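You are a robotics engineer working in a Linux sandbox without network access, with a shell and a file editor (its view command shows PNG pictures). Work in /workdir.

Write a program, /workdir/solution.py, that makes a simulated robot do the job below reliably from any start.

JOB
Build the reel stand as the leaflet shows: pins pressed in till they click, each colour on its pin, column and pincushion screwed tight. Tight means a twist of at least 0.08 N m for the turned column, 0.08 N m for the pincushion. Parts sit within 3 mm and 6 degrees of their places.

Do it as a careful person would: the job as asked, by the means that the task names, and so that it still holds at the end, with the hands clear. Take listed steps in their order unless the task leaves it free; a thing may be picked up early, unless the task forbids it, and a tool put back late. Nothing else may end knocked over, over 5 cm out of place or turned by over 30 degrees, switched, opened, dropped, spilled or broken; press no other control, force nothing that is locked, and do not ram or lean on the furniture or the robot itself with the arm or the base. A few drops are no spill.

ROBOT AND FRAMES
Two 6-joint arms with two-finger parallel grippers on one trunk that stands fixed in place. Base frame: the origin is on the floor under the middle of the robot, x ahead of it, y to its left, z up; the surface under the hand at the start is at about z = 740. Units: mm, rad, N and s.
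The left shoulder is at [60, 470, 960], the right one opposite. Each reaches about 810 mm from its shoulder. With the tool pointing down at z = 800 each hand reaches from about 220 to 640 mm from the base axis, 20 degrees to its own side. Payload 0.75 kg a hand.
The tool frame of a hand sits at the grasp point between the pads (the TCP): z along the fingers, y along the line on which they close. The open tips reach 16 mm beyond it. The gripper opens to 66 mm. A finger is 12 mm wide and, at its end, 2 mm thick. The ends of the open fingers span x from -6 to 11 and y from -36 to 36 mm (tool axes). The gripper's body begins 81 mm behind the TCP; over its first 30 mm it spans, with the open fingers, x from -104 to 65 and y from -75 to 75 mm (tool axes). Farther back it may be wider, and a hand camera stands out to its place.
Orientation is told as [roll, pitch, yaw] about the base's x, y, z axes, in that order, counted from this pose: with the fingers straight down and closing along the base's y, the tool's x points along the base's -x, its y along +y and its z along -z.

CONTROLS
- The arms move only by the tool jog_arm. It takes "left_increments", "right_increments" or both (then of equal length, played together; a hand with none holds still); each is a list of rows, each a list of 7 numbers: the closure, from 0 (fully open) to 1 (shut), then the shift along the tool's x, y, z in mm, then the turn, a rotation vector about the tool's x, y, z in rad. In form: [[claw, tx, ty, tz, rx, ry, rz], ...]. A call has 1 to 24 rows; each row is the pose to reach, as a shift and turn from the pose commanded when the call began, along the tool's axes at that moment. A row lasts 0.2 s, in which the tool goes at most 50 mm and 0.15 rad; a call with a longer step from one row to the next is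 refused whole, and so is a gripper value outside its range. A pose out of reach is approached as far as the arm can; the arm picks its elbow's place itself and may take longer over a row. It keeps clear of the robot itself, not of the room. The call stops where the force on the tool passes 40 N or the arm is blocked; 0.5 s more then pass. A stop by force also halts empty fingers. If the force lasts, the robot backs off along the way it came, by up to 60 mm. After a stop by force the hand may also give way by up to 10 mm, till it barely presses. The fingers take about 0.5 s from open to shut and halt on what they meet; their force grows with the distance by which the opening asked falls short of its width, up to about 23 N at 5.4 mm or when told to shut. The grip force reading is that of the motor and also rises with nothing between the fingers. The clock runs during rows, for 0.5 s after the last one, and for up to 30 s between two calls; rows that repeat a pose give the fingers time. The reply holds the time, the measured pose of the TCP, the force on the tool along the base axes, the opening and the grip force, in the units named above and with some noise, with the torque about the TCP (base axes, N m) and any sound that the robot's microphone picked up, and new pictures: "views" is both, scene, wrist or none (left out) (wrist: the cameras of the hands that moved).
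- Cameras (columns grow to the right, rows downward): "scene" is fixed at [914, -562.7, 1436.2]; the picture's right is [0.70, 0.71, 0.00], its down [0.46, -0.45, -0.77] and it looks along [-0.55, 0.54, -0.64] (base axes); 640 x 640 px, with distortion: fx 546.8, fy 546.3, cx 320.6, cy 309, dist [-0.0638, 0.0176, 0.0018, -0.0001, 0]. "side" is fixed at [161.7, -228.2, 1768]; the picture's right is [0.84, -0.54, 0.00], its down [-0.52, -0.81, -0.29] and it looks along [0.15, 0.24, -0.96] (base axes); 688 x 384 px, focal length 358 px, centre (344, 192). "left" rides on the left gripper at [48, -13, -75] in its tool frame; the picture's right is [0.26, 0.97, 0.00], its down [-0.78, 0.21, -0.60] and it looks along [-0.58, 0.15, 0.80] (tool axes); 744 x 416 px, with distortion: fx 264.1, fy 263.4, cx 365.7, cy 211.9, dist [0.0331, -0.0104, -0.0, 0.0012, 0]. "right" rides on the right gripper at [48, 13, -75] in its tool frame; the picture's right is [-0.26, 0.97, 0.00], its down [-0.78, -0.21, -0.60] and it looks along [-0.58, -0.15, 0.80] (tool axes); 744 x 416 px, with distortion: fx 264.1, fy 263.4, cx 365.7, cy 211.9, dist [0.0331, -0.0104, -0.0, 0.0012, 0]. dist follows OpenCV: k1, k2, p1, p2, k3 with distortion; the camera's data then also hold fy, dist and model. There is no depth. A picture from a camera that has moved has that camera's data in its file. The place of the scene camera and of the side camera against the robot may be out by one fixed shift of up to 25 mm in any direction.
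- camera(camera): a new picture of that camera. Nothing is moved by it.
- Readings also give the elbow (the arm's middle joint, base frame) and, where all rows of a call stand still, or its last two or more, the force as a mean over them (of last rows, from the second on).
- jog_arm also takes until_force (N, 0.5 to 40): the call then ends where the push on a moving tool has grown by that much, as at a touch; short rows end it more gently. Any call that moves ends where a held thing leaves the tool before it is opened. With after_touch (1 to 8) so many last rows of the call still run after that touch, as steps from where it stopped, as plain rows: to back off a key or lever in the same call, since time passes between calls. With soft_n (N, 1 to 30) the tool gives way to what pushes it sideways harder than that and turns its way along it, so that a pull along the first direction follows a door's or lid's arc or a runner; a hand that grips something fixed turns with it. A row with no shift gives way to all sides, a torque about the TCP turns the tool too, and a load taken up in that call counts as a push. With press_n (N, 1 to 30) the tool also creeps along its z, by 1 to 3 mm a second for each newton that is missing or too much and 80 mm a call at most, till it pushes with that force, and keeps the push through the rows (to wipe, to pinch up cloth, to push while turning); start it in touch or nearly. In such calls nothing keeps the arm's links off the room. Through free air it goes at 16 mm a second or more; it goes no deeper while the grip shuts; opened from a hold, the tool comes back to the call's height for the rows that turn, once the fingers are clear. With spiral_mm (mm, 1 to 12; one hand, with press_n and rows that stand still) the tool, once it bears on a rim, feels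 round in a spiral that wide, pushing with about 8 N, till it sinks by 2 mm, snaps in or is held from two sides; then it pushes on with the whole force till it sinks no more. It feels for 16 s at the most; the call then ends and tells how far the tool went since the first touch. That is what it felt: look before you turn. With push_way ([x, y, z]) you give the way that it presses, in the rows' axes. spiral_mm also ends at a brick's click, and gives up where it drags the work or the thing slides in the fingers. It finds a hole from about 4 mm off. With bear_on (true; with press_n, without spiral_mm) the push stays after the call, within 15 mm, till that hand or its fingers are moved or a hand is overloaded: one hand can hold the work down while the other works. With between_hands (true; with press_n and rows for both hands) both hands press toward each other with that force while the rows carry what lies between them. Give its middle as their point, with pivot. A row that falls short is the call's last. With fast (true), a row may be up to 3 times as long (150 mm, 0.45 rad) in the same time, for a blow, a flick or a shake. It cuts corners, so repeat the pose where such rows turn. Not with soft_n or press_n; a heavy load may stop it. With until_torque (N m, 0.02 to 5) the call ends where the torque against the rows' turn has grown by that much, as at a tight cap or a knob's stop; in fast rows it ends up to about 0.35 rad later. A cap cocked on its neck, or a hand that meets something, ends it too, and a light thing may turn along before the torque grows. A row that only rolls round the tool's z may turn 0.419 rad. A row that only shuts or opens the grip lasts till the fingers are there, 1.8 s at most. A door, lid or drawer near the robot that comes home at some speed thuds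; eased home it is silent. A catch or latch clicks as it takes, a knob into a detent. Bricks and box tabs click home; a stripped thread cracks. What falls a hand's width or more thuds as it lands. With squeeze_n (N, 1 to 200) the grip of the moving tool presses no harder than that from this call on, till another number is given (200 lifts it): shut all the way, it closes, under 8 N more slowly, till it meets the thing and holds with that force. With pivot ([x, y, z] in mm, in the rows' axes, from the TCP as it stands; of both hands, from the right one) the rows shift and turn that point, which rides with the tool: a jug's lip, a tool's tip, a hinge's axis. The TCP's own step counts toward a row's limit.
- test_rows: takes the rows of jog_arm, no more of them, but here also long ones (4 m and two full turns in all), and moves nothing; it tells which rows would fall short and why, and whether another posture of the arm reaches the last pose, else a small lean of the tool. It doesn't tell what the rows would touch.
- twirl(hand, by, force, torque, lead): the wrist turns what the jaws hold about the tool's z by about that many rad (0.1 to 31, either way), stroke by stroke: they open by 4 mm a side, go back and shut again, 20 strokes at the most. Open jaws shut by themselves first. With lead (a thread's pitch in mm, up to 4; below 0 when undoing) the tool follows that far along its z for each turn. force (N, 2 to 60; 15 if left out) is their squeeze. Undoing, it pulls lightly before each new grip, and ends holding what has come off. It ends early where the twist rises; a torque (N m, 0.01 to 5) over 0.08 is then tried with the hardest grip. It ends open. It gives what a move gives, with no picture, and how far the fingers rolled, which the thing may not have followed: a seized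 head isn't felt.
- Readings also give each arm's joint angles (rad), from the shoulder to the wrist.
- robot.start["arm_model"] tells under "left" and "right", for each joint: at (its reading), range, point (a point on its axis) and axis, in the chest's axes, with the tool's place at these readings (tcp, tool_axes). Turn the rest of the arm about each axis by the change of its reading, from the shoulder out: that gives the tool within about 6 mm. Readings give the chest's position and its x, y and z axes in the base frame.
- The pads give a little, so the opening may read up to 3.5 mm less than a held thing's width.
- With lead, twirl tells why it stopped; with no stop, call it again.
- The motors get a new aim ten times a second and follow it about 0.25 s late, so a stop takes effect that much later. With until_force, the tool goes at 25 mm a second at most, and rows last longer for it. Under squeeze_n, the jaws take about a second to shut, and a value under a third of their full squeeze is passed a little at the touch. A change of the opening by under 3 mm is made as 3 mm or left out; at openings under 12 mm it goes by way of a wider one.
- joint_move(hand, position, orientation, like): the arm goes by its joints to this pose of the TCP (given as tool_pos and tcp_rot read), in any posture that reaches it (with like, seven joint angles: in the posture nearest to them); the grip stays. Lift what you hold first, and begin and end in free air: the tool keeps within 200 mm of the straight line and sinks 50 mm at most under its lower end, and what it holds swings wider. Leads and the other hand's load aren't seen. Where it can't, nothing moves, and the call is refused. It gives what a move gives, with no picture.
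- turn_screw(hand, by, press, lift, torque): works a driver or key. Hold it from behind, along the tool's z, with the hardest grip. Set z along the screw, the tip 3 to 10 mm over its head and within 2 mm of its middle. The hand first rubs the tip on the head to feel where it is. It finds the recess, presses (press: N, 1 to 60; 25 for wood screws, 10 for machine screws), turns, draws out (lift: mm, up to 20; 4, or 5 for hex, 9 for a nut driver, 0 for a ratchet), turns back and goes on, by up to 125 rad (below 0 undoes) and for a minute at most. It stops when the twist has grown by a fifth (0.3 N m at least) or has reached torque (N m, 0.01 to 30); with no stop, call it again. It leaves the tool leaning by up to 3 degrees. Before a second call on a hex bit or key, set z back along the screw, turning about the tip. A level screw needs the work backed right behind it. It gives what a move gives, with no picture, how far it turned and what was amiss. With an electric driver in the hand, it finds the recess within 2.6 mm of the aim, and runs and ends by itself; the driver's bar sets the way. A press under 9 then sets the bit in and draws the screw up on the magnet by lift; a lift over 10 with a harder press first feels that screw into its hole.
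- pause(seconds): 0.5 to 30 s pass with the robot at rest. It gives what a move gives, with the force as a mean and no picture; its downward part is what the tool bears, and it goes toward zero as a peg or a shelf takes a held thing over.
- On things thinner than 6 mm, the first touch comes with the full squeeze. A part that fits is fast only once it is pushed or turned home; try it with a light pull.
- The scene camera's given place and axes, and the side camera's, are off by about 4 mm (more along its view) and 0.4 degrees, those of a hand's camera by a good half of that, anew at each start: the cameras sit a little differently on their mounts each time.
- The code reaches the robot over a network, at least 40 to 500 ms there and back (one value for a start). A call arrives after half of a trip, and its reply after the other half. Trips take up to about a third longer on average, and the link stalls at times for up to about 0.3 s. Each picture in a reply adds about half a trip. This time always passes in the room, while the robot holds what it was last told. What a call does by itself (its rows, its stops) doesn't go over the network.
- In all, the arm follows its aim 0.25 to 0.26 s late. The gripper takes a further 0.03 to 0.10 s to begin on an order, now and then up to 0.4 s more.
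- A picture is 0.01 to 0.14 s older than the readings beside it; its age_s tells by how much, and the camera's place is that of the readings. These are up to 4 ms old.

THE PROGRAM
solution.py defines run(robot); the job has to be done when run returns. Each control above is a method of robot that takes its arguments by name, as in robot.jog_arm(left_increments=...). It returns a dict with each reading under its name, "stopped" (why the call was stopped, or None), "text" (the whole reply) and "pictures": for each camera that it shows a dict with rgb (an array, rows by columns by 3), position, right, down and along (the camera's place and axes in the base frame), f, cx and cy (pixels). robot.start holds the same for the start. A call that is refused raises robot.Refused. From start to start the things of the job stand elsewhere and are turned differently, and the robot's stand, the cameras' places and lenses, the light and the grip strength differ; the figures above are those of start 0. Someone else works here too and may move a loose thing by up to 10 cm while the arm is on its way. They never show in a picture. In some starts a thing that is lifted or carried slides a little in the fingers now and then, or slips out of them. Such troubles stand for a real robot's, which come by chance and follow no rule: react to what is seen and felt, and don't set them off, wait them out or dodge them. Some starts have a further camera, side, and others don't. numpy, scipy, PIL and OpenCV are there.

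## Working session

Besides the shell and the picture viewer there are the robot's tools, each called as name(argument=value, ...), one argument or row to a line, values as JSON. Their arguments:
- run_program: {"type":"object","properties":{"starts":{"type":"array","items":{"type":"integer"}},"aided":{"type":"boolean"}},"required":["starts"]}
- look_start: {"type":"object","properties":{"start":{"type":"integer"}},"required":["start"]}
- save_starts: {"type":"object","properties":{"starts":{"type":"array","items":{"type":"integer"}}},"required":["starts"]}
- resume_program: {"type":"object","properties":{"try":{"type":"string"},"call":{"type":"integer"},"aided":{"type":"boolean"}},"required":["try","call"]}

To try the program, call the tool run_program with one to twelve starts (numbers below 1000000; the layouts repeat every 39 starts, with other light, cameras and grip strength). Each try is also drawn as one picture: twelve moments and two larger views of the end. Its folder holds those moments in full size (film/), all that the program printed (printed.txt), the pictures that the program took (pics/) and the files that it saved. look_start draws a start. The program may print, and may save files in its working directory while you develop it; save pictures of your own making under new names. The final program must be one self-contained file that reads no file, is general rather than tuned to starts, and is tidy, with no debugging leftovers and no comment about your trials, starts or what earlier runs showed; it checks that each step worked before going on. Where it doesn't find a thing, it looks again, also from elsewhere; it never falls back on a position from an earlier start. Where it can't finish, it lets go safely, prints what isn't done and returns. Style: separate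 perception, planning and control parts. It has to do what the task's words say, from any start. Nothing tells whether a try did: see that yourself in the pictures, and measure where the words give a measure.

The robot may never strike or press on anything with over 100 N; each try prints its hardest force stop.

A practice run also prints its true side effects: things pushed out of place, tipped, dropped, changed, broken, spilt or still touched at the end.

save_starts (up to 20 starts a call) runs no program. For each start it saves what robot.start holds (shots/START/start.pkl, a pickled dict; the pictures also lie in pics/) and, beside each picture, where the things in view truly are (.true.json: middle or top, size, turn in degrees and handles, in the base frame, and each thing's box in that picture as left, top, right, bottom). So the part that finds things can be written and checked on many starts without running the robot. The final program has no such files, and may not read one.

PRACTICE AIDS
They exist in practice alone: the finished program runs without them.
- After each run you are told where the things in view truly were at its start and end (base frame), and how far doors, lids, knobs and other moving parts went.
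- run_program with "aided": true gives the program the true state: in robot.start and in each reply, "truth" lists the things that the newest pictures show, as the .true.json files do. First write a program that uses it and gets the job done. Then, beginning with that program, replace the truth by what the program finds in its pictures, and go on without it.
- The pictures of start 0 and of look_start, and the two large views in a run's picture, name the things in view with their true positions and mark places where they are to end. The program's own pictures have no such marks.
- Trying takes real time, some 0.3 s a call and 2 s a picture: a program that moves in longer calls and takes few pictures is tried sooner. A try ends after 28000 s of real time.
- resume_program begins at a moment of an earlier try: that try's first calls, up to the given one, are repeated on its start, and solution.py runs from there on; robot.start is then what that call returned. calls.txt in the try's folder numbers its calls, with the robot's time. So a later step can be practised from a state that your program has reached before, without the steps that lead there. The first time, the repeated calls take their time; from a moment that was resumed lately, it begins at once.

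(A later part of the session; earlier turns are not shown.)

run_program(
  starts=[273,274,279,282,283,284,287,288,292,302,304,306],
  aided=false,
)

```text
start 273: the program ran to its end; ended at 1817 s after 690 calls; force stops 0; side effects: none; picture: runs/023_start273/film.png
truly, at the start (base frame, mm): large reel middle [309.0, 161.0, 767.0], turned 120.0 degrees; large reel middle [301.0, 302.0, 765.0], turned -172.0 degrees; large reel middle [395.0, 175.0, 767.0], turned 174.0 degrees; large reel middle [507.0, 265.0, 767.0], turned 70.0 degrees; small reel middle [306.0, -334.0, 760.0], turned -174.0 degrees; small reel middle [438.0, -345.0, 760.0], turned 123.0 degrees; small reel middle [324.0, -229.0, 760.0], turned 71.0 degrees; upper tier middle [326.0, -454.0, 765.0], turned -4.0 degrees; silver thimble middle [506.0, -259.0, 757.0], turned 94.0 degrees; reel pin middle [543.0, 225.0, 774.0], turned -90.0 degrees; reel pin middle [543.0, 170.0, 774.0], turned -90.0 degrees; reel pin middle [543.0, 115.0, 774.0], turned -90.0 degrees; reel pin middle [543.0, 60.0, 774.0], turned -90.0 degrees; turned column middle [548.0, -230.0, 807.0], turned -90.0 degrees; pincushion middle [344.0, -21.0, 766.0], turned 93.0 degrees; stand parts board middle [448.0, -90.0, 749.0], turned -90.0 degrees
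truly, at the end (base frame, mm): large reel middle [447.0, -46.0, 793.0], turned -175.0 degrees; large reel middle [446.0, -136.0, 793.0], turned 117.0 degrees; large reel middle [537.0, -136.0, 793.0], turned 130.0 degrees; large reel middle [537.0, -46.0, 793.0], turned 143.0 degrees; small reel middle [466.0, -65.0, 858.0], turned 122.0 degrees; small reel middle [466.0, -116.0, 858.0], turned 111.0 degrees; small reel middle [517.0, -117.0, 858.0], turned -63.0 degrees; upper tier middle [492.0, -91.0, 857.0], turned -91.0 degrees; silver thimble middle [518.0, -66.0, 855.0], turned 138.0 degrees; reel pin middle [447.0, -46.0, 791.0], turned -66.0 degrees; reel pin middle [447.0, -136.0, 790.0], turned -132.0 degrees; reel pin middle [537.0, -136.0, 791.0], turned -134.0 degrees; reel pin middle [537.0, -46.0, 791.0], turned -21.0 degrees; turned column middle [492.0, -91.0, 824.0], turned 30.0 degrees; pincushion middle [492.0, -91.0, 896.0], turned 32.0 degrees; teal stitched napkin middle [636.0, 502.0, 741.0], its own corners [[768.0, 381.0, 741.0], [759.0, 625.0, 742.0], [512.0, 618.0, 741.0], [521.0, 375.0, 743.0]], 100% lying open
pin for the green reel: the pin did not click
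pin for the green reel: the pin did not click
pin for the green reel: the pin did not click
pin for the green reel: the pin did not click
pin for the green reel: the pin did not click
pin for the green reel: the pin did not click
The reel stand is built.

start 274: the program ran to its end; ended at 1566 s after 603 calls; force stops 0; side effects: none; picture: runs/023_start274/film.png
truly, at the start (base frame, mm): large reel middle [290.0, 238.0, 767.0], turned -46.0 degrees; large reel middle [298.0, 2.0, 767.0], turned -95.0 degrees; large reel middle [438.0, 276.0, 767.0], turned -176.0 degrees; large reel middle [496.0, 197.0, 767.0], turned -5.0 degrees; small reel middle [407.0, -364.0, 760.0], turned -78.0 degrees; small reel middle [312.0, -403.0, 760.0], turned -43.0 degrees; small reel middle [330.0, -148.0, 760.0], turned -101.0 degrees; upper tier middle [399.0, -468.0, 765.0], turned -175.0 degrees; silver thimble middle [314.0, 70.0, 757.0], turned -124.0 degrees; reel pin middle [543.0, 225.0, 774.0], turned -90.0 degrees; reel pin middle [543.0, 170.0, 774.0], turned -90.0 degrees; reel pin middle [543.0, 115.0, 774.0], turned -90.0 degrees; reel pin middle [543.0, 60.0, 774.0], turned -90.0 degrees; turned column middle [548.0, -230.0, 807.0], turned -90.0 degrees; pincushion middle [384.0, 9.0, 766.0], turned 178.0 degrees; stand parts board middle [448.0, -90.0, 749.0], turned -90.0 degrees
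truly, at the end (base frame, mm): large reel middle [447.0, -46.0, 793.0], turned 33.0 degrees; large reel middle [448.0, -135.0, 793.0], turned -126.0 degrees; large reel middle [537.0, -134.0, 793.0], turned -146.0 degrees; large reel middle [537.0, -46.0, 793.0], turned 156.0 degrees; small reel middle [467.0, -63.0, 858.0], turned 10.0 degrees; small reel middle [466.0, -115.0, 858.0], turned 94.0 degrees; small reel middle [517.0, -116.0, 858.0], turned -11.0 degrees; upper tier middle [492.0, -90.0, 857.0], turned -92.0 degrees; silver thimble middle [519.0, -65.0, 855.0], turned -155.0 degrees; reel pin middle [447.0, -45.0, 791.0], turned -167.0 degrees; reel pin middle [447.0, -135.0, 791.0], turned -136.0 degrees; reel pin middle [537.0, -45.0, 791.0], turned -46.0 degrees; reel pin middle [537.0, -135.0, 791.0], turned -167.0 degrees; turned column middle [492.0, -90.0, 824.0], turned 45.0 degrees; pincushion middle [492.0, -90.0, 896.0], turned 115.0 degrees; teal stitched napkin middle [636.0, 502.0, 741.0], its own corners [[768.0, 381.0, 741.0], [759.0, 625.0, 742.0], [512.0, 618.0, 741.0], [521.0, 375.0, 743.0]], 100% lying open
green reel: the green reel is not where it was
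The reel stand is built.

start 279: the program ran to its end; ended at 1579 s after 570 calls; force stops 0; side effects: none; picture: runs/023_start279/film.png
truly, at the start (base frame, mm): large reel middle [306.0, 134.0, 767.0], turned 46.0 degrees; large reel middle [394.0, 289.0, 767.0], turned -97.0 degrees; large reel middle [275.0, 275.0, 764.0], turned 19.0 degrees; large reel middle [484.0, 300.0, 765.0], turned 153.0 degrees; small reel middle [296.0, -453.0, 760.0], turned -54.0 degrees; small reel middle [423.0, -311.0, 760.0], turned -67.0 degrees; small reel middle [314.0, -123.0, 760.0], turned 87.0 degrees; upper tier middle [582.0, -414.0, 765.0], turned -85.0 degrees; silver thimble middle [498.0, 104.0, 757.0], turned 28.0 degrees; reel pin middle [543.0, 225.0, 774.0], turned -90.0 degrees; reel pin middle [543.0, 170.0, 774.0], turned -90.0 degrees; reel pin middle [543.0, 115.0, 774.0], turned -90.0 degrees; reel pin middle [543.0, 60.0, 774.0], turned -90.0 degrees; turned column middle [548.0, -230.0, 807.0], turned -90.0 degrees; pincushion middle [376.0, -101.0, 766.0], turned 82.0 degrees; stand parts board middle [448.0, -90.0, 749.0], turned -90.0 degrees
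truly, at the end (base frame, mm): large reel middle [448.0, -46.0, 793.0], turned 37.0 degrees; large reel middle [447.0, -136.0, 793.0], turned 143.0 degrees; large reel middle [537.0, -136.0, 793.0], turned 111.0 degrees; large reel middle [537.0, -46.0, 793.0], turned 20.0 degrees; small reel middle [467.0, -65.0, 858.0], turned -147.0 degrees; small reel middle [467.0, -117.0, 858.0], turned -98.0 degrees; small reel middle [518.0, -118.0, 858.0], turned 86.0 degrees; upper tier middle [492.0, -92.0, 857.0], turned -91.0 degrees; silver thimble middle [519.0, -67.0, 855.0], turned 79.0 degrees; reel pin middle [447.0, -136.0, 791.0], turned -135.0 degrees; reel pin middle [537.0, -46.0, 791.0], turned -129.0 degrees; turned column middle [492.0, -91.0, 824.0], turned 45.0 degrees; pincushion middle [492.0, -91.0, 896.0], turned 59.0 degrees; teal stitched napkin middle [636.0, 502.0, 741.0], its own corners [[768.0, 380.0, 741.0], [759.0, 624.0, 742.0], [513.0, 618.0, 741.0], [521.0, 374.0, 743.0]], 100% lying open; stand parts board middle [448.0, -90.0, 749.0], turned -90.0 degrees
The reel stand is built.

start 282: the program ran to its end; ended at 1458 s after 532 calls; force stops 0; side effects: none; picture: runs/023_start282/film.png
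truly, at the start (base frame, mm): large reel middle [296.0, 118.0, 767.0], turned -29.0 degrees; large reel middle [450.0, 308.0, 764.0], turned 42.0 degrees; large reel middle [484.0, 77.0, 767.0], turned 58.0 degrees; large reel middle [323.0, 283.0, 767.0], turned -25.0 degrees; small reel middle [344.0, -433.0, 760.0], turned 145.0 degrees; small reel middle [398.0, -321.0, 760.0], turned 144.0 degrees; small reel middle [292.0, -141.0, 760.0], turned 47.0 degrees; upper tier middle [489.0, -400.0, 765.0], turned -167.0 degrees; silver thimble middle [433.0, -208.0, 757.0], turned 40.0 degrees; reel pin middle [543.0, 225.0, 774.0], turned -90.0 degrees; reel pin middle [543.0, 170.0, 774.0], turned -90.0 degrees; reel pin middle [543.0, 115.0, 774.0], turned -90.0 degrees; reel pin middle [543.0, 60.0, 774.0], turned -90.0 degrees; turned column middle [548.0, -230.0, 807.0], turned -90.0 degrees; pincushion middle [359.0, -44.0, 766.0], turned 179.0 degrees; stand parts board middle [448.0, -90.0, 749.0], turned -90.0 degrees
truly, at the end (base frame, mm): large reel middle [447.0, -45.0, 793.0], turned -68.0 degrees; large reel middle [447.0, -137.0, 793.0], turned -106.0 degrees; large reel middle [537.0, -136.0, 793.0], turned 73.0 degrees; large reel middle [537.0, -45.0, 793.0], turned 50.0 degrees; small reel middle [467.0, -65.0, 858.0], turned -24.0 degrees; small reel middle [467.0, -117.0, 858.0], turned 158.0 degrees; small reel middle [519.0, -116.0, 858.0], turned -86.0 degrees; upper tier middle [492.0, -91.0, 857.0], turned -89.0 degrees; silver thimble middle [519.0, -64.0, 855.0], turned 98.0 degrees; reel pin middle [447.0, -136.0, 791.0], turned -48.0 degrees; reel pin middle [537.0, -46.0, 790.0], turned -47.0 degrees; reel pin middle [537.0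, -136.0, 790.0], turned -143.0 degrees; turned column middle [492.0, -91.0, 824.0], turned 62.0 degrees; pincushion middle [492.0, -91.0, 896.0], turned 145.0 degrees; teal stitched napkin middle [636.0, 502.0, 741.0], its own corners [[768.0, 380.0, 741.0], [759.0, 624.0, 742.0], [513.0, 618.0, 741.0], [521.0, 374.0, 743.0]], 100% lying open; stand parts board middle [448.0, -90.0, 749.0], turned -90.0 degrees
The reel stand is built.

start 283: the program ran to its end; ended at 1672 s after 615 calls; force stops 0; side effects: none; picture: runs/023_start283/film.png
truly, at the start (base frame, mm): large reel middle [358.0, 308.0, 764.0], turned -101.0 degrees; large reel middle [271.0, -82.0, 764.0], turned -56.0 degrees; large reel middle [487.0, 36.0, 767.0], turned -120.0 degrees; large reel middle [319.0, 194.0, 767.0], turned -128.0 degrees; small reel middle [328.0, -436.0, 760.0], turned -6.0 degrees; small reel middle [405.0, -300.0, 760.0], turned -74.0 degrees; small reel middle [452.0, -277.0, 760.0], turned 56.0 degrees; upper tier middle [521.0, -418.0, 765.0], turned 105.0 degrees; silver thimble middle [275.0, -182.0, 751.0], turned -151.0 degrees; reel pin middle [543.0, 225.0, 774.0], turned -90.0 degrees; reel pin middle [543.0, 170.0, 774.0], turned -90.0 degrees; reel pin middle [543.0, 115.0, 774.0], turned -90.0 degrees; reel pin middle [543.0, 60.0, 774.0], turned -90.0 degrees; turned column middle [548.0, -230.0, 807.0], turned -90.0 degrees; pincushion middle [379.0, -92.0, 766.0], turned 178.0 degrees; stand parts board middle [448.0, -90.0, 749.0], turned -90.0 degrees
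truly, at the end (base frame, mm): large reel middle [448.0, -45.0, 793.0], turned 112.0 degrees; large reel middle [447.0, -136.0, 793.0], turned -4.0 degrees; large reel middle [537.0, -135.0, 793.0], turned -111.0 degrees; large reel middle [538.0, -46.0, 793.0], turned -39.0 degrees; small reel middle [467.0, -65.0, 858.0], turned 100.0 degrees; small reel middle [466.0, -116.0, 858.0], turned -25.0 degrees; small reel middle [518.0, -117.0, 858.0], turned 72.0 degrees; upper tier middle [492.0, -91.0, 857.0], turned -91.0 degrees; silver thimble middle [519.0, -65.0, 855.0], turned 70.0 degrees; reel pin middle [447.0, -45.0, 790.0], turned -165.0 degrees; reel pin middle [447.0, -135.0, 791.0], turned 167.0 degrees; reel pin middle [537.0, -46.0, 791.0], turned -164.0 degrees; reel pin middle [537.0, -136.0, 791.0], turned -138.0 degrees; turned column middle [492.0, -91.0, 824.0], turned 30.0 degrees; pincushion middle [492.0, -91.0, 896.0], turned 160.0 degrees; teal stitched napkin middle [636.0, 502.0, 741.0], its own corners [[768.0, 380.0, 741.0], [759.0, 624.0, 742.0], [513.0, 618.0, 741.0], [521.0, 374.0, 743.0]], 100% lying open
upper tier: the upper tier does not go in
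The reel stand is built.

start 284: the program ran to its end; ended at 554 s after 236 calls; force stops 0; side effects: none; picture: runs/023_start284/film.png
truly, at the start (base frame, mm): large reel middle [425.0, 127.0, 767.0], turned -146.0 degrees; large reel middle [485.0, 107.0, 767.0], turned 6.0 degrees; large reel middle [300.0, 150.0, 767.0], turned 165.0 degrees; large reel middle [446.0, 190.0, 767.0], turned 20.0 degrees; small reel middle [405.0, -334.0, 760.0], turned -115.0 degrees; small reel middle [525.0, -303.0, 760.0], turned 113.0 degrees; small reel middle [298.0, -202.0, 760.0], turned -107.0 degrees; upper tier middle [489.0, -409.0, 765.0], turned 95.0 degrees; silver thimble middle [429.0, -275.0, 757.0], turned 17.0 degrees; reel pin middle [543.0, 225.0, 774.0], turned -90.0 degrees; reel pin middle [543.0, 170.0, 774.0], turned -90.0 degrees; reel pin middle [543.0, 115.0, 774.0], turned -90.0 degrees; reel pin middle [543.0, 60.0, 774.0], turned -90.0 degrees; turned column middle [548.0, -230.0, 807.0], turned -90.0 degrees; pincushion middle [361.0, -106.0, 766.0], turned -3.0 degrees; stand parts board middle [448.0, -90.0, 749.0], turned -90.0 degrees
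truly, at the end (base frame, mm): large reel middle [425.0, 127.0, 767.0], turned -146.0 degrees; large reel middle [485.0, 107.0, 767.0], turned 6.0 degrees; large reel middle [300.0, 150.0, 767.0], turned 165.0 degrees; large reel middle [446.0, 190.0, 767.0], turned 20.0 degrees; small reel middle [405.0, -334.0, 760.0], turned -115.0 degrees; small reel middle [525.0, -303.0, 760.0], turned 113.0 degrees; small reel middle [298.0, -202.0, 760.0], turned -107.0 degrees; upper tier middle [489.0, -409.0, 765.0], turned 95.0 degrees; silver thimble middle [429.0, -275.0, 757.0], turned 17.0 degrees; reel pin middle [543.0, 225.0, 774.0], turned -90.0 degrees; reel pin middle [543.0, 170.0, 774.0], turned -90.0 degrees; reel pin middle [539.0, -134.0, 791.0], turned -137.0 degrees; reel pin middle [540.0, -42.0, 791.0], turned -37.0 degrees; turned column middle [548.0, -230.0, 807.0], turned -90.0 degrees; pincushion middle [361.0, -106.0, 766.0], turned -3.0 degrees; teal stitched napkin middle [636.0, 502.0, 741.0], its own corners [[768.0, 380.0, 741.0], [759.0, 624.0, 742.0], [513.0, 618.0, 741.0], [521.0, 374.0, 743.0]], 100% lying open
pin for the green reel: the pin did not click
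pin for the green reel: the pin did not click
pin for the green reel: the pin did not click
pin for the green reel: the pin did not click
pin for the green reel: the pin did not click
pin for the green reel: the pin did not click
pin for the green reel: the pin did not click
pin for the green reel: the pin 3 is not where it was
Not done: pin for the green reel, pin for the yellow reel, pin for the red reel, column, blue reel, green reel, yellow reel, red reel, check of the large reels, upper tier, turn of the bare tier, orange reel, purple reel, pink reel, thimble, turn of the loaded tier, pincushion, check of the whole

start 287: the program ran to its end; ended at 1589 s after 525 calls; force stops 0; side effects: none; picture: runs/023_start287/film.png
truly, at the start (base frame, mm): large reel middle [401.0, 205.0, 767.0], turned -54.0 degrees; large reel middle [504.0, 117.0, 767.0], turned -104.0 degrees; large reel middle [318.0, 239.0, 767.0], turned -47.0 degrees; large reel middle [312.0, 94.0, 767.0], turned -105.0 degrees; small reel middle [315.0, -425.0, 760.0], turned -72.0 degrees; small reel middle [294.0, -306.0, 760.0], turned 5.0 degrees; small reel middle [421.0, -239.0, 760.0], turned 24.0 degrees; upper tier middle [474.0, -367.0, 765.0], turned -34.0 degrees; silver thimble middle [388.0, 90.0, 757.0], turned -95.0 degrees; reel pin middle [543.0, 225.0, 774.0], turned -90.0 degrees; reel pin middle [543.0, 170.0, 774.0], turned -90.0 degrees; reel pin middle [543.0, 115.0, 774.0], turned -90.0 degrees; reel pin middle [543.0, 60.0, 774.0], turned -90.0 degrees; turned column middle [548.0, -230.0, 807.0], turned -90.0 degrees; pincushion middle [350.0, -29.0, 766.0], turned 76.0 degrees; stand parts board middle [448.0, -90.0, 749.0],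 turned -90.0 degrees
truly, at the end (base frame, mm): large reel middle [448.0, -45.0, 793.0], turned -142.0 degrees; large reel middle [448.0, -135.0, 793.0], turned 142.0 degrees; large reel middle [538.0, -135.0, 793.0], turned -173.0 degrees; large reel middle [537.0, -45.0, 793.0], turned -111.0 degrees; small reel middle [467.0, -64.0, 858.0], turned 91.0 degrees; small reel middle [468.0, -115.0, 858.0], turned -115.0 degrees; small reel middle [518.0, -116.0, 858.0], turned 39.0 degrees; upper tier middle [493.0, -90.0, 857.0], turned -91.0 degrees; silver thimble middle [520.0, -64.0, 855.0], turned -110.0 degrees; reel pin middle [447.0, -135.0, 790.0], turned -45.0 degrees; reel pin middle [538.0, -45.0, 791.0], turned -168.0 degrees; reel pin middle [448.0, -45.0, 791.0], turned -149.0 degrees; reel pin middle [537.0, -135.0, 791.0], turned -166.0 degrees; turned column middle [493.0, -90.0, 824.0], turned 30.0 degrees; pincushion middle [493.0, -90.0, 896.0], turned 13.0 degrees; teal stitched napkin middle [636.0, 502.0, 741.0], its own corners [[768.0, 380.0, 741.0], [759.0, 624.0, 742.0], [513.0, 618.0, 741.0], [521.0, 374.0, 743.0]], 100% lying open
The reel stand is built.

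start 288: the program ran to its end; ended at 1473 s after 512 calls; force stops 0; side effects: none; picture: runs/023_start288/film.png
truly, at the start (base frame, mm): large reel middle [484.0, 50.0, 767.0], turned -146.0 degrees; large reel middle [272.0, -100.0, 764.0], turned -61.0 degrees; large reel middle [319.0, -31.0, 767.0], turned -149.0 degrees; large reel middle [506.0, 235.0, 767.0], turned 176.0 degrees; small reel middle [395.0, -432.0, 760.0], turned -40.0 degrees; small reel middle [411.0, -282.0, 760.0], turned 43.0 degrees; small reel middle [358.0, -190.0, 760.0], turned 26.0 degrees; upper tier middle [552.0, -422.0, 765.0], turned -116.0 degrees; silver thimble middle [441.0, -228.0, 757.0], turned 136.0 degrees; reel pin middle [543.0, 225.0, 774.0], turned -90.0 degrees; reel pin middle [543.0, 170.0, 774.0], turned -90.0 degrees; reel pin middle [543.0, 115.0, 774.0], turned -90.0 degrees; reel pin middle [543.0, 60.0, 774.0], turned -90.0 degrees; turned column middle [548.0, -230.0, 807.0], turned -90.0 degrees; pincushion middle [342.0, 57.0, 766.0], turned -124.0 degrees; stand parts board middle [448.0, -90.0, 749.0], turned -90.0 degrees
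truly, at the end (base frame, mm): large reel middle [447.0, -46.0, 793.0], turned -176.0 degrees; large reel middle [447.0, -136.0, 793.0], turned -23.0 degrees; large reel middle [537.0, -136.0, 793.0], turned 96.0 degrees; large reel middle [537.0, -46.0, 793.0], turned 57.0 degrees; small reel middle [466.0, -65.0, 858.0], turned -57.0 degrees; small reel middle [466.0, -117.0, 858.0], turned 26.0 degrees; small reel middle [517.0, -117.0, 858.0], turned -71.0 degrees; upper tier middle [492.0, -91.0, 857.0], turned -90.0 degrees; silver thimble middle [517.0, -66.0, 855.0], turned 91.0 degrees; reel pin middle [447.0, -46.0, 790.0], turned -136.0 degrees; reel pin middle [447.0, -136.0, 790.0], turned 165.0 degrees; reel pin middle [537.0, -46.0, 791.0], turned -162.0 degrees; reel pin middle [537.0, -136.0, 791.0], turned -135.0 degrees; turned column middle [492.0, -91.0, 824.0], turned 30.0 degrees; pincushion middle [492.0, -91.0, 896.0], turned 157.0 degrees; teal stitched napkin middle [636.0, 502.0, 741.0], its own corners [[768.0, 380.0, 741.0], [759.0, 624.0, 742.0], [513.0, 618.0, 741.0], [521.0, 374.0, 743.0]], 100% lying open
The reel stand is built.

start 292: the program ran to its end; ended at 1465 s after 555 calls; force stops 0; side effects: none; picture: runs/023_start292/film.png
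truly, at the start (base frame, mm): large reel middle [273.0, -64.0, 764.0], turned 95.0 degrees; large reel middle [304.0, 25.0, 767.0], turned 6.0 degrees; large reel middle [472.0, 60.0, 767.0], turned 122.0 degrees; large reel middle [401.0, 95.0, 767.0], turned 51.0 degrees; small reel middle [363.0, -532.0, 754.0], turned -73.0 degrees; small reel middle [294.0, -398.0, 760.0], turned 116.0 degrees; small reel middle [603.0, -285.0, 760.0], turned -5.0 degrees; upper tier middle [522.0, -500.0, 765.0], turned -23.0 degrees; silver thimble middle [297.0, -240.0, 757.0], turned 28.0 degrees; reel pin middle [543.0, 175.0, 774.0], turned -90.0 degrees; reel pin middle [543.0, 120.0, 774.0], turned -90.0 degrees; reel pin middle [543.0, 65.0, 774.0], turned -90.0 degrees; reel pin middle [543.0, 10.0, 774.0], turned -90.0 degrees; turned column middle [548.0, -280.0, 807.0], turned -90.0 degrees; pincushion middle [371.0, -46.0, 766.0], turned 81.0 degrees; stand parts board middle [448.0, -140.0, 749.0], turned -90.0 degrees
truly, at the end (base frame, mm): large reel middle [448.0, -96.0, 793.0], turned -45.0 degrees; large reel middle [448.0, -186.0, 793.0], turned -24.0 degrees; large reel middle [538.0, -186.0, 793.0], turned 126.0 degrees; large reel middle [538.0, -96.0, 793.0], turned 21.0 degrees; small reel middle [467.0, -115.0, 858.0], turned -177.0 degrees; small reel middle [467.0, -166.0, 858.0], turned -169.0 degrees; small reel middle [518.0, -167.0, 858.0], turned -1.0 degrees; upper tier middle [493.0, -141.0, 857.0], turned -91.0 degrees; silver thimble middle [520.0, -116.0, 855.0], turned 148.0 degrees; reel pin middle [448.0, -96.0, 791.0], turned -171.0 degrees; reel pin middle [448.0, -186.0, 791.0], turned -167.0 degrees; reel pin middle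 [538.0, -96.0, 791.0], turned -175.0 degrees; reel pin middle [538.0, -186.0, 791.0], turned -135.0 degrees; turned column middle [493.0, -141.0, 824.0], turned 45.0 degrees; pincushion middle [493.0, -141.0, 896.0], turned 68.0 degrees; stand parts board middle [448.0, -140.0, 749.0], turned -90.0 degrees
The reel stand is built.

start 302: the program ran to its end; ended at 2154 s after 761 calls; force stops 0; side effects: none; picture: runs/023_start302/film.png
truly, at the start (base frame, mm): large reel middle [343.0, 182.0, 767.0], turned 89.0 degrees; large reel middle [440.0, 311.0, 767.0], turned 150.0 degrees; large reel middle [379.0, 315.0, 767.0], turned -105.0 degrees; large reel middle [331.0, -57.0, 767.0], turned 119.0 degrees; small reel middle [320.0, -403.0, 760.0], turned -76.0 degrees; small reel middle [396.0, -357.0, 760.0], turned -172.0 degrees; small reel middle [400.0, -186.0, 760.0], turned -159.0 degrees; upper tier middle [505.0, -379.0, 765.0], turned -77.0 degrees; silver thimble middle [299.0, 59.0, 757.0], turned 110.0 degrees; reel pin middle [543.0, 275.0, 774.0], turned -90.0 degrees; reel pin middle [543.0, 220.0, 774.0], turned -90.0 degrees; reel pin middle [543.0, 165.0, 774.0], turned -90.0 degrees; reel pin middle [543.0, 110.0, 774.0], turned -90.0 degrees; turned column middle [548.0, -180.0, 807.0], turned -90.0 degrees; pincushion middle [453.0, 99.0, 766.0], turned -141.0 degrees; stand parts board middle [448.0, -40.0, 749.0], turned -90.0 degrees
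truly, at the end (base frame, mm): large reel middle [448.0, 4.0, 793.0], turned 153.0 degrees; large reel middle [448.0, -86.0, 793.0], turned -151.0 degrees; large reel middle [537.0, -87.0, 793.0], turned -125.0 degrees; large reel middle [538.0, 4.0, 793.0], turned 179.0 degrees; small reel middle [468.0, -15.0, 858.0], turned 170.0 degrees; small reel middle [468.0, -66.0, 858.0], turned 128.0 degrees; small reel middle [519.0, -66.0, 858.0], turned 172.0 degrees; upper tier middle [493.0, -41.0, 857.0], turned -90.0 degrees; silver thimble middle [519.0, -14.0, 855.0], turned 52.0 degrees; reel pin middle [448.0, -86.0, 791.0], turned 177.0 degrees; reel pin middle [538.0, 4.0, 791.0], turned -167.0 degrees; reel pin middle [448.0, 4.0, 791.0], turned -152.0 degrees; reel pin middle [538.0, -86.0, 791.0], turned -58.0 degrees; turned column middle [493.0, -41.0, 824.0], turned -16.0 degrees; pincushion middle [493.0, -41.0, 896.0], turned 167.0 degrees; teal stitched napkin middle [636.0, 552.0, 741.0], its own corners [[768.0, 430.0, 741.0], [759.0, 674.0, 742.0], [513.0, 668.0, 741.0], [521.0, 424.0, 743.0]], 100% lying open
pin for the blue reel: the pin 3 does not go in
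pin for the blue reel: the pin 3 does not go in
pin for the blue reel: the pin 3 does not go in
pin for the blue reel: the pin 3 does not go in
pin for the blue reel: the pin 3 does not go in
The reel stand is built.

start 304: the program ran to its end; ended at 535 s after 230 calls; force stops 0; side effects: none; picture: runs/023_start304/film.png
truly, at the start (base frame, mm): large reel middle [426.0, 90.0, 767.0], turned 13.0 degrees; large reel middle [509.0, 193.0, 767.0], turned 47.0 degrees; large reel middle [345.0, 204.0, 767.0], turned -142.0 degrees; large reel middle [415.0, 243.0, 767.0], turned 4.0 degrees; small reel middle [492.0, -458.0, 760.0], turned 169.0 degrees; small reel middle [326.0, -372.0, 754.0], turned -76.0 degrees; small reel middle [342.0, 15.0, 760.0], turned -23.0 degrees; upper tier middle [637.0, -347.0, 765.0], turned -42.0 degrees; silver thimble middle [533.0, -228.0, 757.0], turned -175.0 degrees; reel pin middle [593.0, 225.0, 774.0], turned -90.0 degrees; reel pin middle [593.0, 170.0, 774.0], turned -90.0 degrees; reel pin middle [593.0, 115.0, 774.0], turned -90.0 degrees; reel pin middle [593.0, 60.0, 774.0], turned -90.0 degrees; turned column middle [598.0, -230.0, 807.0], turned -90.0 degrees; pincushion middle [396.0, -97.0, 766.0], turned -10.0 degrees; stand parts board middle [498.0, -90.0, 749.0], turned -90.0 degrees
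truly, at the end (base frame, mm): large reel middle [426.0, 90.0, 767.0], turned 13.0 degrees; large reel middle [509.0, 193.0, 767.0], turned 47.0 degrees; large reel middle [345.0, 204.0, 767.0], turned -142.0 degrees; large reel middle [415.0, 243.0, 767.0], turned 4.0 degrees; small reel middle [492.0, -458.0, 760.0], turned 169.0 degrees; small reel middle [326.0, -372.0, 754.0], turned -76.0 degrees; small reel middle [342.0, 15.0, 760.0], turned -23.0 degrees; upper tier middle [637.0, -347.0, 765.0], turned -42.0 degrees; silver thimble middle [533.0, -228.0, 757.0], turned -175.0 degrees; reel pin middle [593.0, 225.0, 774.0], turned -90.0 degrees; reel pin middle [593.0, 170.0, 774.0], turned -90.0 degrees; reel pin middle [590.0, -44.0, 792.0], turned -102.0 degrees; reel pin middle [588.0, -135.0, 791.0], turned -155.0 degrees; turned column middle [598.0, -230.0, 807.0], turned -90.0 degrees; pincushion middle [396.0, -97.0, 766.0], turned -10.0 degrees
pin for the green reel: the pin did not click
pin for the green reel: the pin did not click
pin for the green reel: the pin did not click
pin for the green reel: the pin did not click
pin for the green reel: the pin did not click
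pin for the green reel: the pin did not click
pin for the green reel: the pin did not click
pin for the green reel: the pin did not click
Not done: pin for the green reel, pin for the yellow reel, pin for the red reel, column, blue reel, green reel, yellow reel, red reel, check of the large reels, upper tier, turn of the bare tier, orange reel, purple reel, pink reel, thimble, turn of the loaded tier, pincushion, check of the whole

start 306: the program ran to its end; ended at 1871 s after 732 calls; force stops 0; side effects: none; picture: runs/023_start306/film.png
truly, at the start (base frame, mm): large reel middle [328.0, 43.0, 765.0], turned 31.0 degrees; large reel middle [518.0, 268.0, 767.0], turned -160.0 degrees; large reel middle [416.0, -185.0, 767.0], turned 5.0 degrees; large reel middle [532.0, 197.0, 767.0], turned 148.0 degrees; small reel middle [493.0, -463.0, 760.0], turned 116.0 degrees; small reel middle [465.0, -362.0, 760.0], turned 39.0 degrees; small reel middle [501.0, -210.0, 760.0], turned -150.0 degrees; upper tier middle [618.0, -360.0, 765.0], turned -4.0 degrees; silver thimble middle [377.0, -27.0, 757.0], turned -180.0 degrees; reel pin middle [593.0, 225.0, 774.0], turned -90.0 degrees; reel pin middle [593.0, 170.0, 774.0], turned -90.0 degrees; reel pin middle [593.0, 115.0, 774.0], turned -90.0 degrees; reel pin middle [593.0, 60.0, 774.0], turned -90.0 degrees; turned column middle [598.0, -230.0, 807.0], turned -90.0 degrees; pincushion middle [426.0, 54.0, 766.0], turned 108.0 degrees; stand parts board middle [498.0, -90.0, 749.0], turned -90.0 degrees
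truly, at the end (base frame, mm): large reel middle [498.0, -44.0, 793.0], turned -90.0 degrees; large reel middle [497.0, -135.0, 793.0], turned 68.0 degrees; large reel middle [587.0, -134.0, 793.0], turned -45.0 degrees; large reel middle [588.0, -45.0, 793.0], turned 28.0 degrees; small reel middle [508.0, -68.0, 871.0], turned 80.0 degrees; small reel middle [518.0, -116.0, 858.0], turned 25.0 degrees; small reel middle [569.0, -114.0, 858.0], turned -147.0 degrees; upper tier middle [543.0, -89.0, 857.0], turned -89.0 degrees; reel pin middle [498.0, -45.0, 791.0], turned -61.0 degrees; reel pin middle [587.0, -135.0, 791.0], turned -166.0 degrees; reel pin middle [588.0, -45.0, 791.0], turned -120.0 degrees; turned column middle [543.0, -90.0, 824.0], turned -10.0 degrees; pincushion middle [543.0, -90.0, 896.0], turned 39.0 degrees
yellow reel: the yellow reel is not where it was
pink reel: the pink reel is not where it was
pink reel: the pink reel is nowhere to be seen
The reel stand is built.
```

```bash
cd /workdir; ls runs/023_start304 runs/023_start304/film | head -40; ls runs/023_start304/pics | wc -l; sed -n 60,130p runs/023_start304/calls.txt | cut -c1-220; cat dev/hook.py
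```

```text
runs/023_start304:
calls.txt
film
film.png
pics
printed.txt
solution.py

runs/023_start304/film:
00_0s.png
01_19s.png
02_74s.png
03_94s.png
04_121s.png
05_154s.png
06_195s.png
07_247s.png
08_307s.png
09_366s.png
10_454s.png
11_535s.png
140
60 174.9 s jog_arm
61 176.3 s jog_arm
62 178.2 s jog_arm
63 185.2 s jog_arm
64 190.1 s jog_arm
65 192.8 s jog_arm
66 195.3 s jog_arm
67 196.7 s jog_arm
68 199.0 s jog_arm
69 201.1 s jog_arm
70 204.7 s jog_arm
71 207.1 s jog_arm
72 209.6 s jog_arm
73 211.7 s jog_arm
74 213.8 s jog_arm
75 215.5 s jog_arm
76 217.1 s jog_arm
77 218.8 s jog_arm
78 220.5 s jog_arm
79 222.2 s jog_arm
80 224.2 s jog_arm
81 226.5 s jog_arm
82 232.6 s jog_arm
83 237.5 s jog_arm
84 240.3 s jog_arm
85 242.8 s jog_arm
86 244.3 s jog_arm
87 246.6 s jog_arm
88 248.7 s jog_arm
89 251.6 s jog_arm
90 254.2 s jog_arm
91 256.7 s jog_arm
92 258.8 s jog_arm
93 260.9 s jog_arm
94 262.5 s jog_arm
95 264.2 s jog_arm
96 266.3 s jog_arm
97 269.0 s jog_arm
98 271.5 s jog_arm
99 273.6 s jog_arm
100 275.7 s jog_arm
101 277.7 s jog_arm
102 279.4 s jog_arm
103 281.1 s jog_arm
104 283.2 s jog_arm
105 285.9 s jog_arm
106 288.0 s jog_arm
107 289.7 s jog_arm
108 291.4 s jog_arm
109 293.1 s jog_arm
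110 294.8 s jog_arm
111 296.4 s jog_arm
112 298.7 s jog_arm
113 300.8 s jog_arm
114 303.1 s jog_arm
115 305.2 s jog_arm
116 307.3 s jog_arm
117 308.9 s jog_arm
118 310.6 s jog_arm
119 312.1 s jog_arm
120 313.6 s jog_arm
121 315.4 s jog_arm
122 317.3 s jog_arm
123 319.8 s jog_arm
124 320.9 s joint_move
125 323.4 s jog_arm
126 325.8 s jog_arm
127 328.0 s jog_arm
128 329.7 s jog_arm
129 331.4 s jog_arm
130 332.9 s jog_arm


# ---- development hook
import pickle, os, sys, time, traceback, copy, builtins
np.set_printoptions(precision=2, suppress=True, linewidth=200)
_LOG = open('dev.log', 'w')
def say(*a):
    builtins.print(*a, file=_LOG, flush=True)
def print(*a):
    say('PRINT', *a); builtins.print(*a)
    if sys.exc_info()[0]: say(traceback.format_exc())
class Proxy:
    def __init__(s, robot, n=0):
        s.r, s.start, s.Refused, s.n, s.things, s.origin = robot, robot.start, robot.Refused, n, [], None
        s.out = open('calls.pkl', 'wb'); s.note(robot.start); s.first = list(s.things)
    def note(s, r):
        if 'time' in r: s.last = r
        if r.get('truth'):
            t = r['truth']; s.things = t['things'] if isinstance(t, dict) else t
            s.watch()
            for t in s.things:
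                if 'board' in t['name']: s.origin = np.array([t['centre'][0] + 45, t['centre'][1], 746])
    def watch(s):
        pass
    def __getattr__(s, name):
        def call(**k):
            if s.last['time'] > globals().get('TIME_CAP', 3000) or os.path.exists('/workdir/STOP'): raise KeyboardInterrupt('cap')
            r = getattr(s.r, name)(**k); s.n += 1; s.note(r)
            pickle.dump((s.n, name, k, {a: b for a, b in r.items() if a != 'pictures'}), s.out); s.out.flush()
            if r.get('stopped') or r.get('heard'): say(f'#{s.n} {name} !!!', r.get('stopped'), r.get('heard'))
            return r
        return call
    def __reduce__(s): return (type(None), ())
PROXY = None
def START(): return int(os.getcwd().split('start')[-1].split('_')[0])
def true_name(part): return 'reel pin' if part.name.startswith('pin ') else ('large reel' if part.radius > 15 else 'small reel') if 'reel' in part.name else part.name
def true_of(part, things=None):
    ts = [t for t in things or PROXY.things if true_name(part) in t['name']]
    if not ts or PROXY.origin is None: return None
    t = min(ts, key=lambda t: norm(t['centre'] - PROXY.origin - (part.middle if part.T is not None else 0)))
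    return t['centre'] - PROXY.origin, t['tilt'], t['yaw']
def versus(part):
    t = true_of(part)
    if t is None or part.T is None: return ''
    return f'err{(part.middle - t[0]).round(1)} tilt {np.degrees(np.arccos(np.clip(part.T[2, 2], -1, 1))):.0f}/{t[1]} yaw {np.degrees(np.arctan2(part.T[1, 0], part.T[0, 0])):.0f}/{t[2]:.0f}'
def overlay(picture, bodies):
    im = cv2.resize(np.clip(picture.rgb * 1.25, 0, 255).astype(np.uint8)[..., ::-1], None, fx=2, fy=2, interpolation=cv2.INTER_CUBIC)
    for u, v in Edges(picture, bodies).uv: cv2.circle(im, (int((2 * u + .5) * 16), int((2 * v + .5) * 16)), 14, (0, 255, 0), -1, cv2.LINE_AA, 4)
    return im
def snap(scene): return {b.name: (b.T, b.cov) for b in [scene.base, scene.easel] + scene.parts}
_see = Scene.see
def see(self, arm, free=None):
    os.makedirs('see', exist_ok=True); t0 = time.process_time(); tag = f'see/{PROXY.n:04d}'
    while os.path.exists(tag + '.pkl'): tag += 'b'
    pickle.dump(dict(poses=snap(self), cal=arm.calibration.__dict__, q=arm.q, opening=arm.opening, name=arm.name, load=arm.load and arm.load.name, claw=arm.claw,
                     in_hand=arm.in_hand, free={p.name: c for p, c in (free or {}).items()}, fitted={p.name: h.name for p, h in self.holders.items()},
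                     shot={a: b for a, b in arm.reply['pictures'][arm.name].items() if a != 'rgb'}), open(tag + '.pkl', 'wb'))
    tool, before = arm.tool, {p: p.T for p in free or {}}
    picture, r = _see(self, arm, free)
    o = f'#{PROXY.n} see {arm.name[0]} q{r.quality:.2f} n{sum(r.counts.values()):.0f} tool{twist_between(tool, arm.tool)[:3].round(1)} base{self.base.T[:2, 3].round(1)}'
    for p in free or {}:
        d = twist_between(before[p], p.T)
        o += f' | {p.name} q{r.qualities[p]:.2f} n{r.counts[p]:.0f} d{d[:3].round(1)} {np.degrees(d[3:]).round(1)} z{p.T[2, 3]:.1f} {versus(p)}'
    if arm.load: o += f' | held {versus(arm.load)}'
    if self.tier in self.holders: o += f' | tier{np.degrees(self.tier_turn):.1f} {versus(self.tier)[-7:]}'
    say(o)
    return picture, r
Scene.see = see
_refit = refit
def refit(picture, bodies, part, guesses, margin):
    before = part.T; r = _refit(picture, bodies, part, guesses, margin)
    if r:
        d = twist_between(before, part.T); say(f'REFIT {sys._getframe(1).f_code.co_name} {part.name} d{d[:3].round(1)} {np.degrees(d[3:]).round(1)} {versus(part)}')
    return r
def others(): return ' '.join(f"{t['name'][-6:]}:{t['yaw']:.0f}" for t in PROXY.things if t['name'][-4:] in ('tier', 'foot', 'lumn', 'hion'))
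_follow = Arm.follow
_MOVES = open('moves.pkl', 'wb')
def follow(self, path, look=False, **k):
    q0, trim = self.q, self.trim.copy()
    _follow(self, path, look, **k)
    who = sys._getframe(1)
    while who.f_code.co_name in ('glide', 'lower'): who = who.f_back
    who = who.f_code.co_name
    pickle.dump(dict(n=PROXY.n, name=self.name, q0=q0, path=np.array(path), aim=self.aim, q=self.q, trim=trim, kind=who, load=self.load and self.load.name), _MOVES); _MOVES.flush()
    more = f' twist{self.twist:.2f} {others()}' if who in ('stroke',) else ''
    say(f'#{PROXY.n} t{self.reply["time"]:.0f} {who} {self.name[0]} err{(self.tool - self.calibration.tool(path[-1]))[:3, 3].round(1)} F{np.round(self.reply[self.name + "_contact_force"]).astype(int)} open{self.opening}' + more)
Arm.follow = follow
def traced(cls, name, tell):
    old = getattr(cls, name)
    def new(self, *a, **k):
        t0 = time.process_time(); r = old(self, *a, **k); say(f'>> {name}', tell(self, r, *a), f'{time.process_time() - t0:.1f}s'); return r
    setattr(cls, name, new)
traced(Handler, 'sink', lambda b, r, arm, place: f'{arm.load.name} miss{r} entry {place.entry:.1f}')
traced(Handler, 'line_up', lambda b, r, arm, place, off: f'miss{b.miss(arm, place)} offset{off[:2]}')
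traced(Handler, 'plan', lambda b, r, part, goal: f'{part.name} cost {r.cost:.1f} ' + (f'{r.arm.name} pitch {np.degrees(np.arcsin(-r.pick[2, 0])):.0f} to {r.place.T[:3, 3]}' if r.arm else ''))
traced(Handler, 'plan_put', lambda b, r, arm, place: f'cost {r.cost:.1f} pitch {np.degrees(np.arcsin(-r.tool[2, 0])):.0f} arc {np.degrees(r.arc):.0f}')
traced(Handler, 'find', lambda b, r, part: f'{part.name} {part.T is not None and part.middle} {versus(part)}')
_search, _settle = search, settle
def search(part, *a, **k):
    r = _search(part, *a, **k); say('search', part.name, f'{r[0]:.2f}'); return r
def settle(part, *a, **k):
    r = _settle(part, *a, **k)
    if sys._getframe(1).f_code.co_name == 'reach_for': say('settle', part.name, f'{r[0]:.2f}')
    return r
_support = support
def support(picture, part, others):
    r = _support(picture, part, others)
    if sys._getframe(1).f_code.co_name in ('sight', '<listcomp>', 'inspect'): say('support', part.name, r and round(r, 2))
    return r
_survey = Handler.survey
def survey(b):
    _survey(b)
    if not os.path.exists('survey.pkl'):
        pickle.dump([{**p.__dict__, 'smooth': None, 'fingers': None, 'rgb': np.clip(p.rgb + .5, 0, 255).astype(np.uint8)} for p in b.pictures], open('survey.pkl', 'wb'))
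Handler.survey = survey
def checkpoint(b, tag):
    os.makedirs('state', exist_ok=True); objs, ids = [], {}
    def enc(o):
        if isinstance(o, (Body, Lathe, Hull, Place, Arm, Calibration, Scene, Handler)):
            if id(o) not in ids:
                ids[id(o)] = len(objs); objs.append(None)
                objs[ids[id(o)]] = type(o).__name__, {k: enc(v) for k, v in o.__dict__.items() if k not in ('robot', 'reply', 'pictures', 'listener')}
            return ('@obj', ids[id(o)])
        if isinstance(o, dict): return ('@dict', [(enc(k), enc(v)) for k, v in o.items()])
        if isinstance(o, list): return [enc(v) for v in o]
        if isinstance(o, set): return ('@set', [enc(v) for v in o])
        if type(o) is tuple: return ('@tuple', [enc(v) for v in o])
        return o
    enc(b); pickle.dump((PROXY.n, objs), open(f'state/{tag}.pkl', 'wb')); say(f'CHECKPOINT {tag} call {PROXY.n}')
def restore(path, robot=None):
    n, objs = pickle.load(open(path, 'rb')); made = [globals()[c].__new__(globals()[c]) for c, _ in objs]
    def dec(o):
        if type(o) is tuple: return made[o[1]] if o[0] == '@obj' else {dec(k): dec(v) for k, v in o[1]} if o[0] == '@dict' else {dec(v) for v in o[1]} if o[0] == '@set' else tuple(dec(v) for v in o[1])
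        return [dec(v) for v in o] if isinstance(o, list) else o
    for m, (_, d) in zip(made, objs): m.__dict__.update({k: dec(v) for k, v in d.items()})
    b = made[0]; b.robot, b.pictures = PROXY, []
    if PROXY:
        PROXY.n = n
        for a in b.arms: a.robot, a.reply, a.listener = PROXY, PROXY.start, b.hear
    return b
_attempt = Builder.attempt
def attempt(b, name, *a):
    try: checkpoint(b, f'{PROXY.n:04d}')
    except Exception: say(traceback.format_exc())
    say(f'========== {name} t{PROXY.last["time"]:.0f} cpu{time.process_time():.0f}'); return _attempt(b, name, *a)
Builder.attempt = attempt
_run = globals().get('run')
def run(robot):
    global PROXY
    PROXY = Proxy(robot)
    try: (globals().get('experiment') or _run)(PROXY)
    except (Exception, KeyboardInterrupt): say(traceback.format_exc()); builtins.print(traceback.format_exc()[-400:])
    say('END cpu', time.process_time(), 't', PROXY.last['time'])
```

View /workdir/runs/023_start304/film.png

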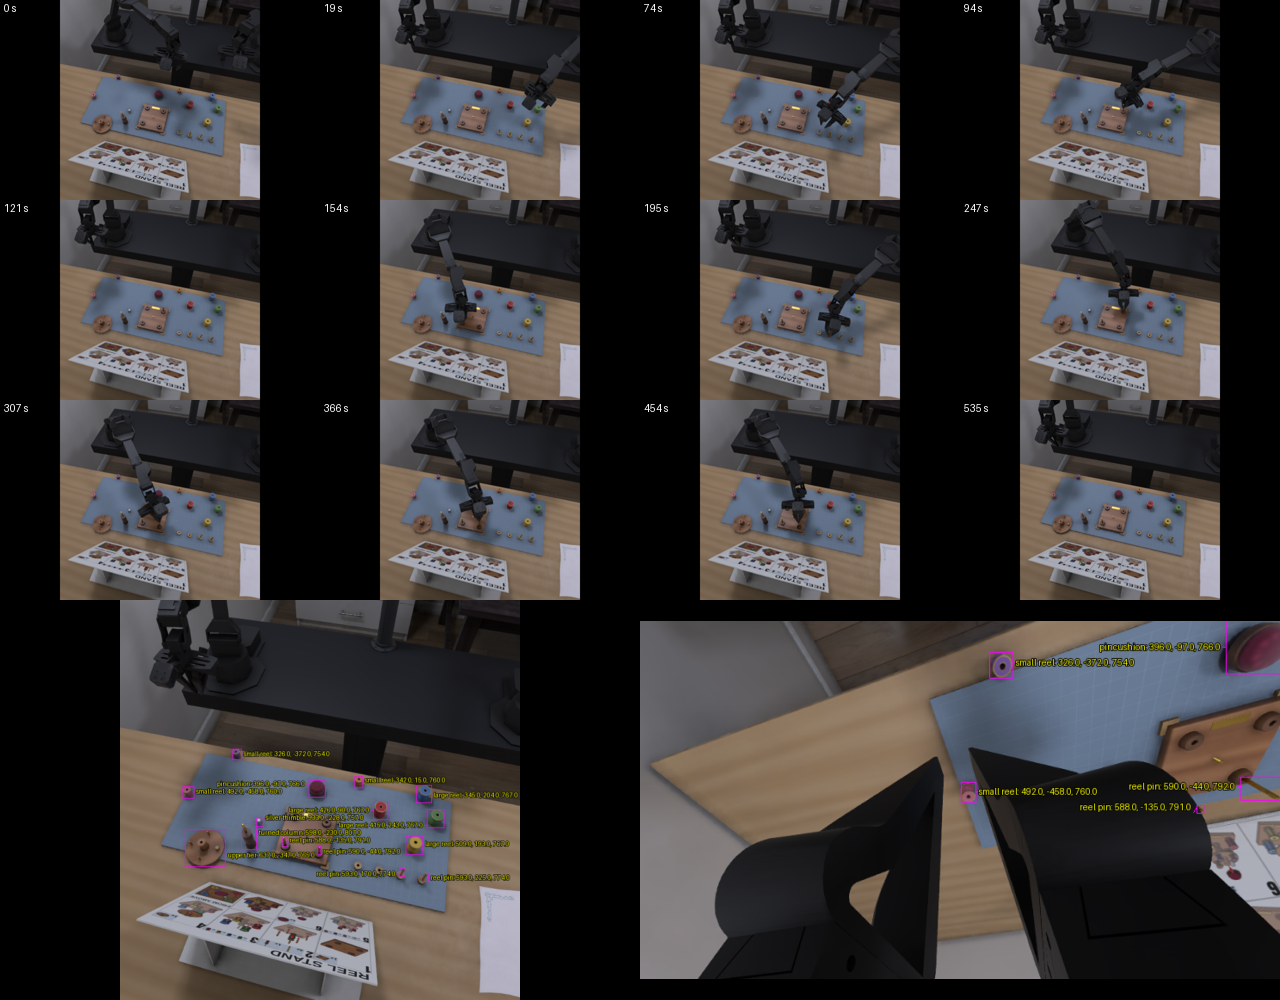

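```bash
cd /workdir && ls runs/023_start304/pics | grep png | tr '\n' ' '; echo; ls runs/023_start284/pics | grep png | tr '\n' ' '; echo; ls runs/023_start273/pics | grep png | head -90 | tr '\n' ' '; ls dev; grep -c "did not click" runs/02[12]*/printed.txt | grep -v ':0'
```

```text
000_left.png 000_right.png 000_scene.png 000_side.png 001_scene.png 004_scene.png 005_left.png 006_left.png 008_left.png 009_left.png 012_right.png 014_right.png 015_right.png 017_right.png 020_left.png 022_left.png 023_left.png 025_left.png 026_left.png 027_left.png 030_left.png 031_left.png 033_left.png 046_left.png 049_right.png 050_right.png 052_right.png 053_right.png 055_right.png 057_right.png 058_right.png 069_right.png 070_right.png 081_right.png 084_left.png 085_left.png 086_left.png 088_left.png 090_left.png 091_left.png 092_left.png 104_left.png 107_right.png 108_right.png 109_right.png 110_right.png 113_right.png 114_right.png 115_right.png 122_right.png 123_right.png 131_right.png 132_right.png 140_right.png 141_right.png 150_right.png 154_right.png 162_right.png 166_right.png 174_right.png 178_right.png 185_right.png 189_right.png 197_right.png 203_right.png 214_right.png 220_right.png 241_right.png 247_right.png 263_right.png 
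000_left.png 000_right.png 000_scene.png 000_side.png 001_scene.png 004_scene.png 005_left.png 006_left.png 008_left.png 009_left.png 012_right.png 014_right.png 015_right.png 017_right.png 020_left.png 021_left.png 023_left.png 024_left.png 026_left.png 028_left.png 030_left.png 031_left.png 038_left.png 039_left.png 048_left.png 050_left.png 062_left.png 065_right.png 067_right.png 068_right.png 070_right.png 072_right.png 073_right.png 086_right.png 087_right.png 095_right.png 098_left.png 100_left.png 101_left.png 102_left.png 104_left.png 105_left.png 107_left.png 114_left.png 115_left.png 122_left.png 123_left.png 132_left.png 135_right.png 148_right.png 152_right.png 164_right.png 168_right.png 179_right.png 184_right.png 193_right.png 197_right.png 209_right.png 214_right.png 233_right.png 238_right.png 252_right.png 256_right.png 270_right.png 
000_left.png 000_right.png 000_scene.png 000_side.png 001_scene.png 004_scene.png 005_left.png 006_left.png 008_left.png 009_left.png 012_right.png 014_right.png 015_right.png 017_right.png 020_left.png 021_left.png 023_left.png 024_left.png 027_left.png 028_left.png 030_left.png 043_left.png 047_right.png 048_right.png 050_right.png 051_right.png 053_right.png 055_right.png 056_right.png 068_right.png 069_right.png 079_right.png 082_left.png 083_left.png 084_left.png 086_left.png 088_left.png 089_left.png 090_left.png 097_left.png 099_left.png 106_left.png 109_right.png 122_right.png 126_right.png 139_right.png 143_right.png 159_right.png 163_right.png 171_right.png 177_right.png 194_right.png 198_right.png 208_right.png 214_right.png 225_right.png 227_left.png 228_left.png 229_left.png 230_left.png 233_left.png 234_left.png 235_left.png 241_left.png 242_left.png 254_left.png 257_right.png 259_right.png 260_right.png 261_right.png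 262_right.png 263_right.png 265_right.png 266_right.png 267_right.png 275_right.png 276_right.png 280_right.png 281_right.png 290_right.png 291_right.png 299_right.png 301_left.png 303_left.png 304_left.png 305_left.png 307_left.png 308_left.png 309_left.png 316_left.png ba.pkl
ba.py
ba2.json
ba2.py
brief.sh
c1.py
carries.py
common.py
data.py
drift.py
e1.py
e2.py
edit.py
f1.py
f2.py
f3.py
f4.py
f5.py
fb.py
finger.pkl
fric.py
g1.py
g2.py
g3.py
g4.py
g5.py
g6.py
geo.py
hook.py
jumps.py
k1.py
kerr.pkl
kerr.py
kerr2.pkl
kerr2.py
lf.py
lf2.py
lib0.py
lib1.py
mat.npy
mb.sh
mock.py
names.py
p1.py
p2.py
pins.py
plans.py
q1.py
q2.py
q3.py
r1.py
r2.py
r3.py
r4.py
replay.py
s1.py
s2.py
show.sh
side.py
strokes.py
sv.py
sv1.py
sv2.py
sv3.py
sv4.py
sv5.py
t1.py
t2.py
t_leaflet.py
t_quarter.py
t_thim.py
t_turn.py
th1.py
th2.py
tiny.sh
tk1.py
tr.py
v1.py
v2.py
ve.py
x1.py
x2.py
x3.py
x4.py
x5.py
x6.py
x7.py
```

```bash
cd /workdir && cat > dev/mont.py <<'E'
import sys, cv2, numpy as np
# mont.py out x0 y0 x1 y1 scale cols files...
out=sys.argv[1]; x0,y0,x1,y1=map(int,sys.argv[2:6]); s=float(sys.argv[6]); cols=int(sys.argv[7]); ims=[]
for f in sys.argv[8:]:
    im=cv2.imread(f)[y0:y1,x0:x1]; im=cv2.resize(np.clip(im*1.4,0,255).astype(np.uint8),None,fx=s,fy=s,interpolation=cv2.INTER_CUBIC)
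    cv2.putText(im,f.split('/')[-1][:-4],(4,16),0,.55,(0,255,0),1); ims.append(im)
while len(ims)%cols: ims.append(0*ims[0])
cv2.imwrite(out,np.vstack([np.hstack(ims[i:i+cols]) for i in range(0,len(ims),cols)]))
E
P=runs/023_start304/pics; python dev/mont.py /tmp/m.png 250 110 490 350 1.7 4 $P/{122,123,131,132,140,141,150,154,162,166,174,178}_right.png
P=runs/023_start284/pics; python dev/mont.py /tmp/m2.png 250 110 490 350 1.7 4 $P/{123,132}_left.png $P/{135,148,152,164,168,179,184,193,197,209}_right.png
```

```text
(no output)
```

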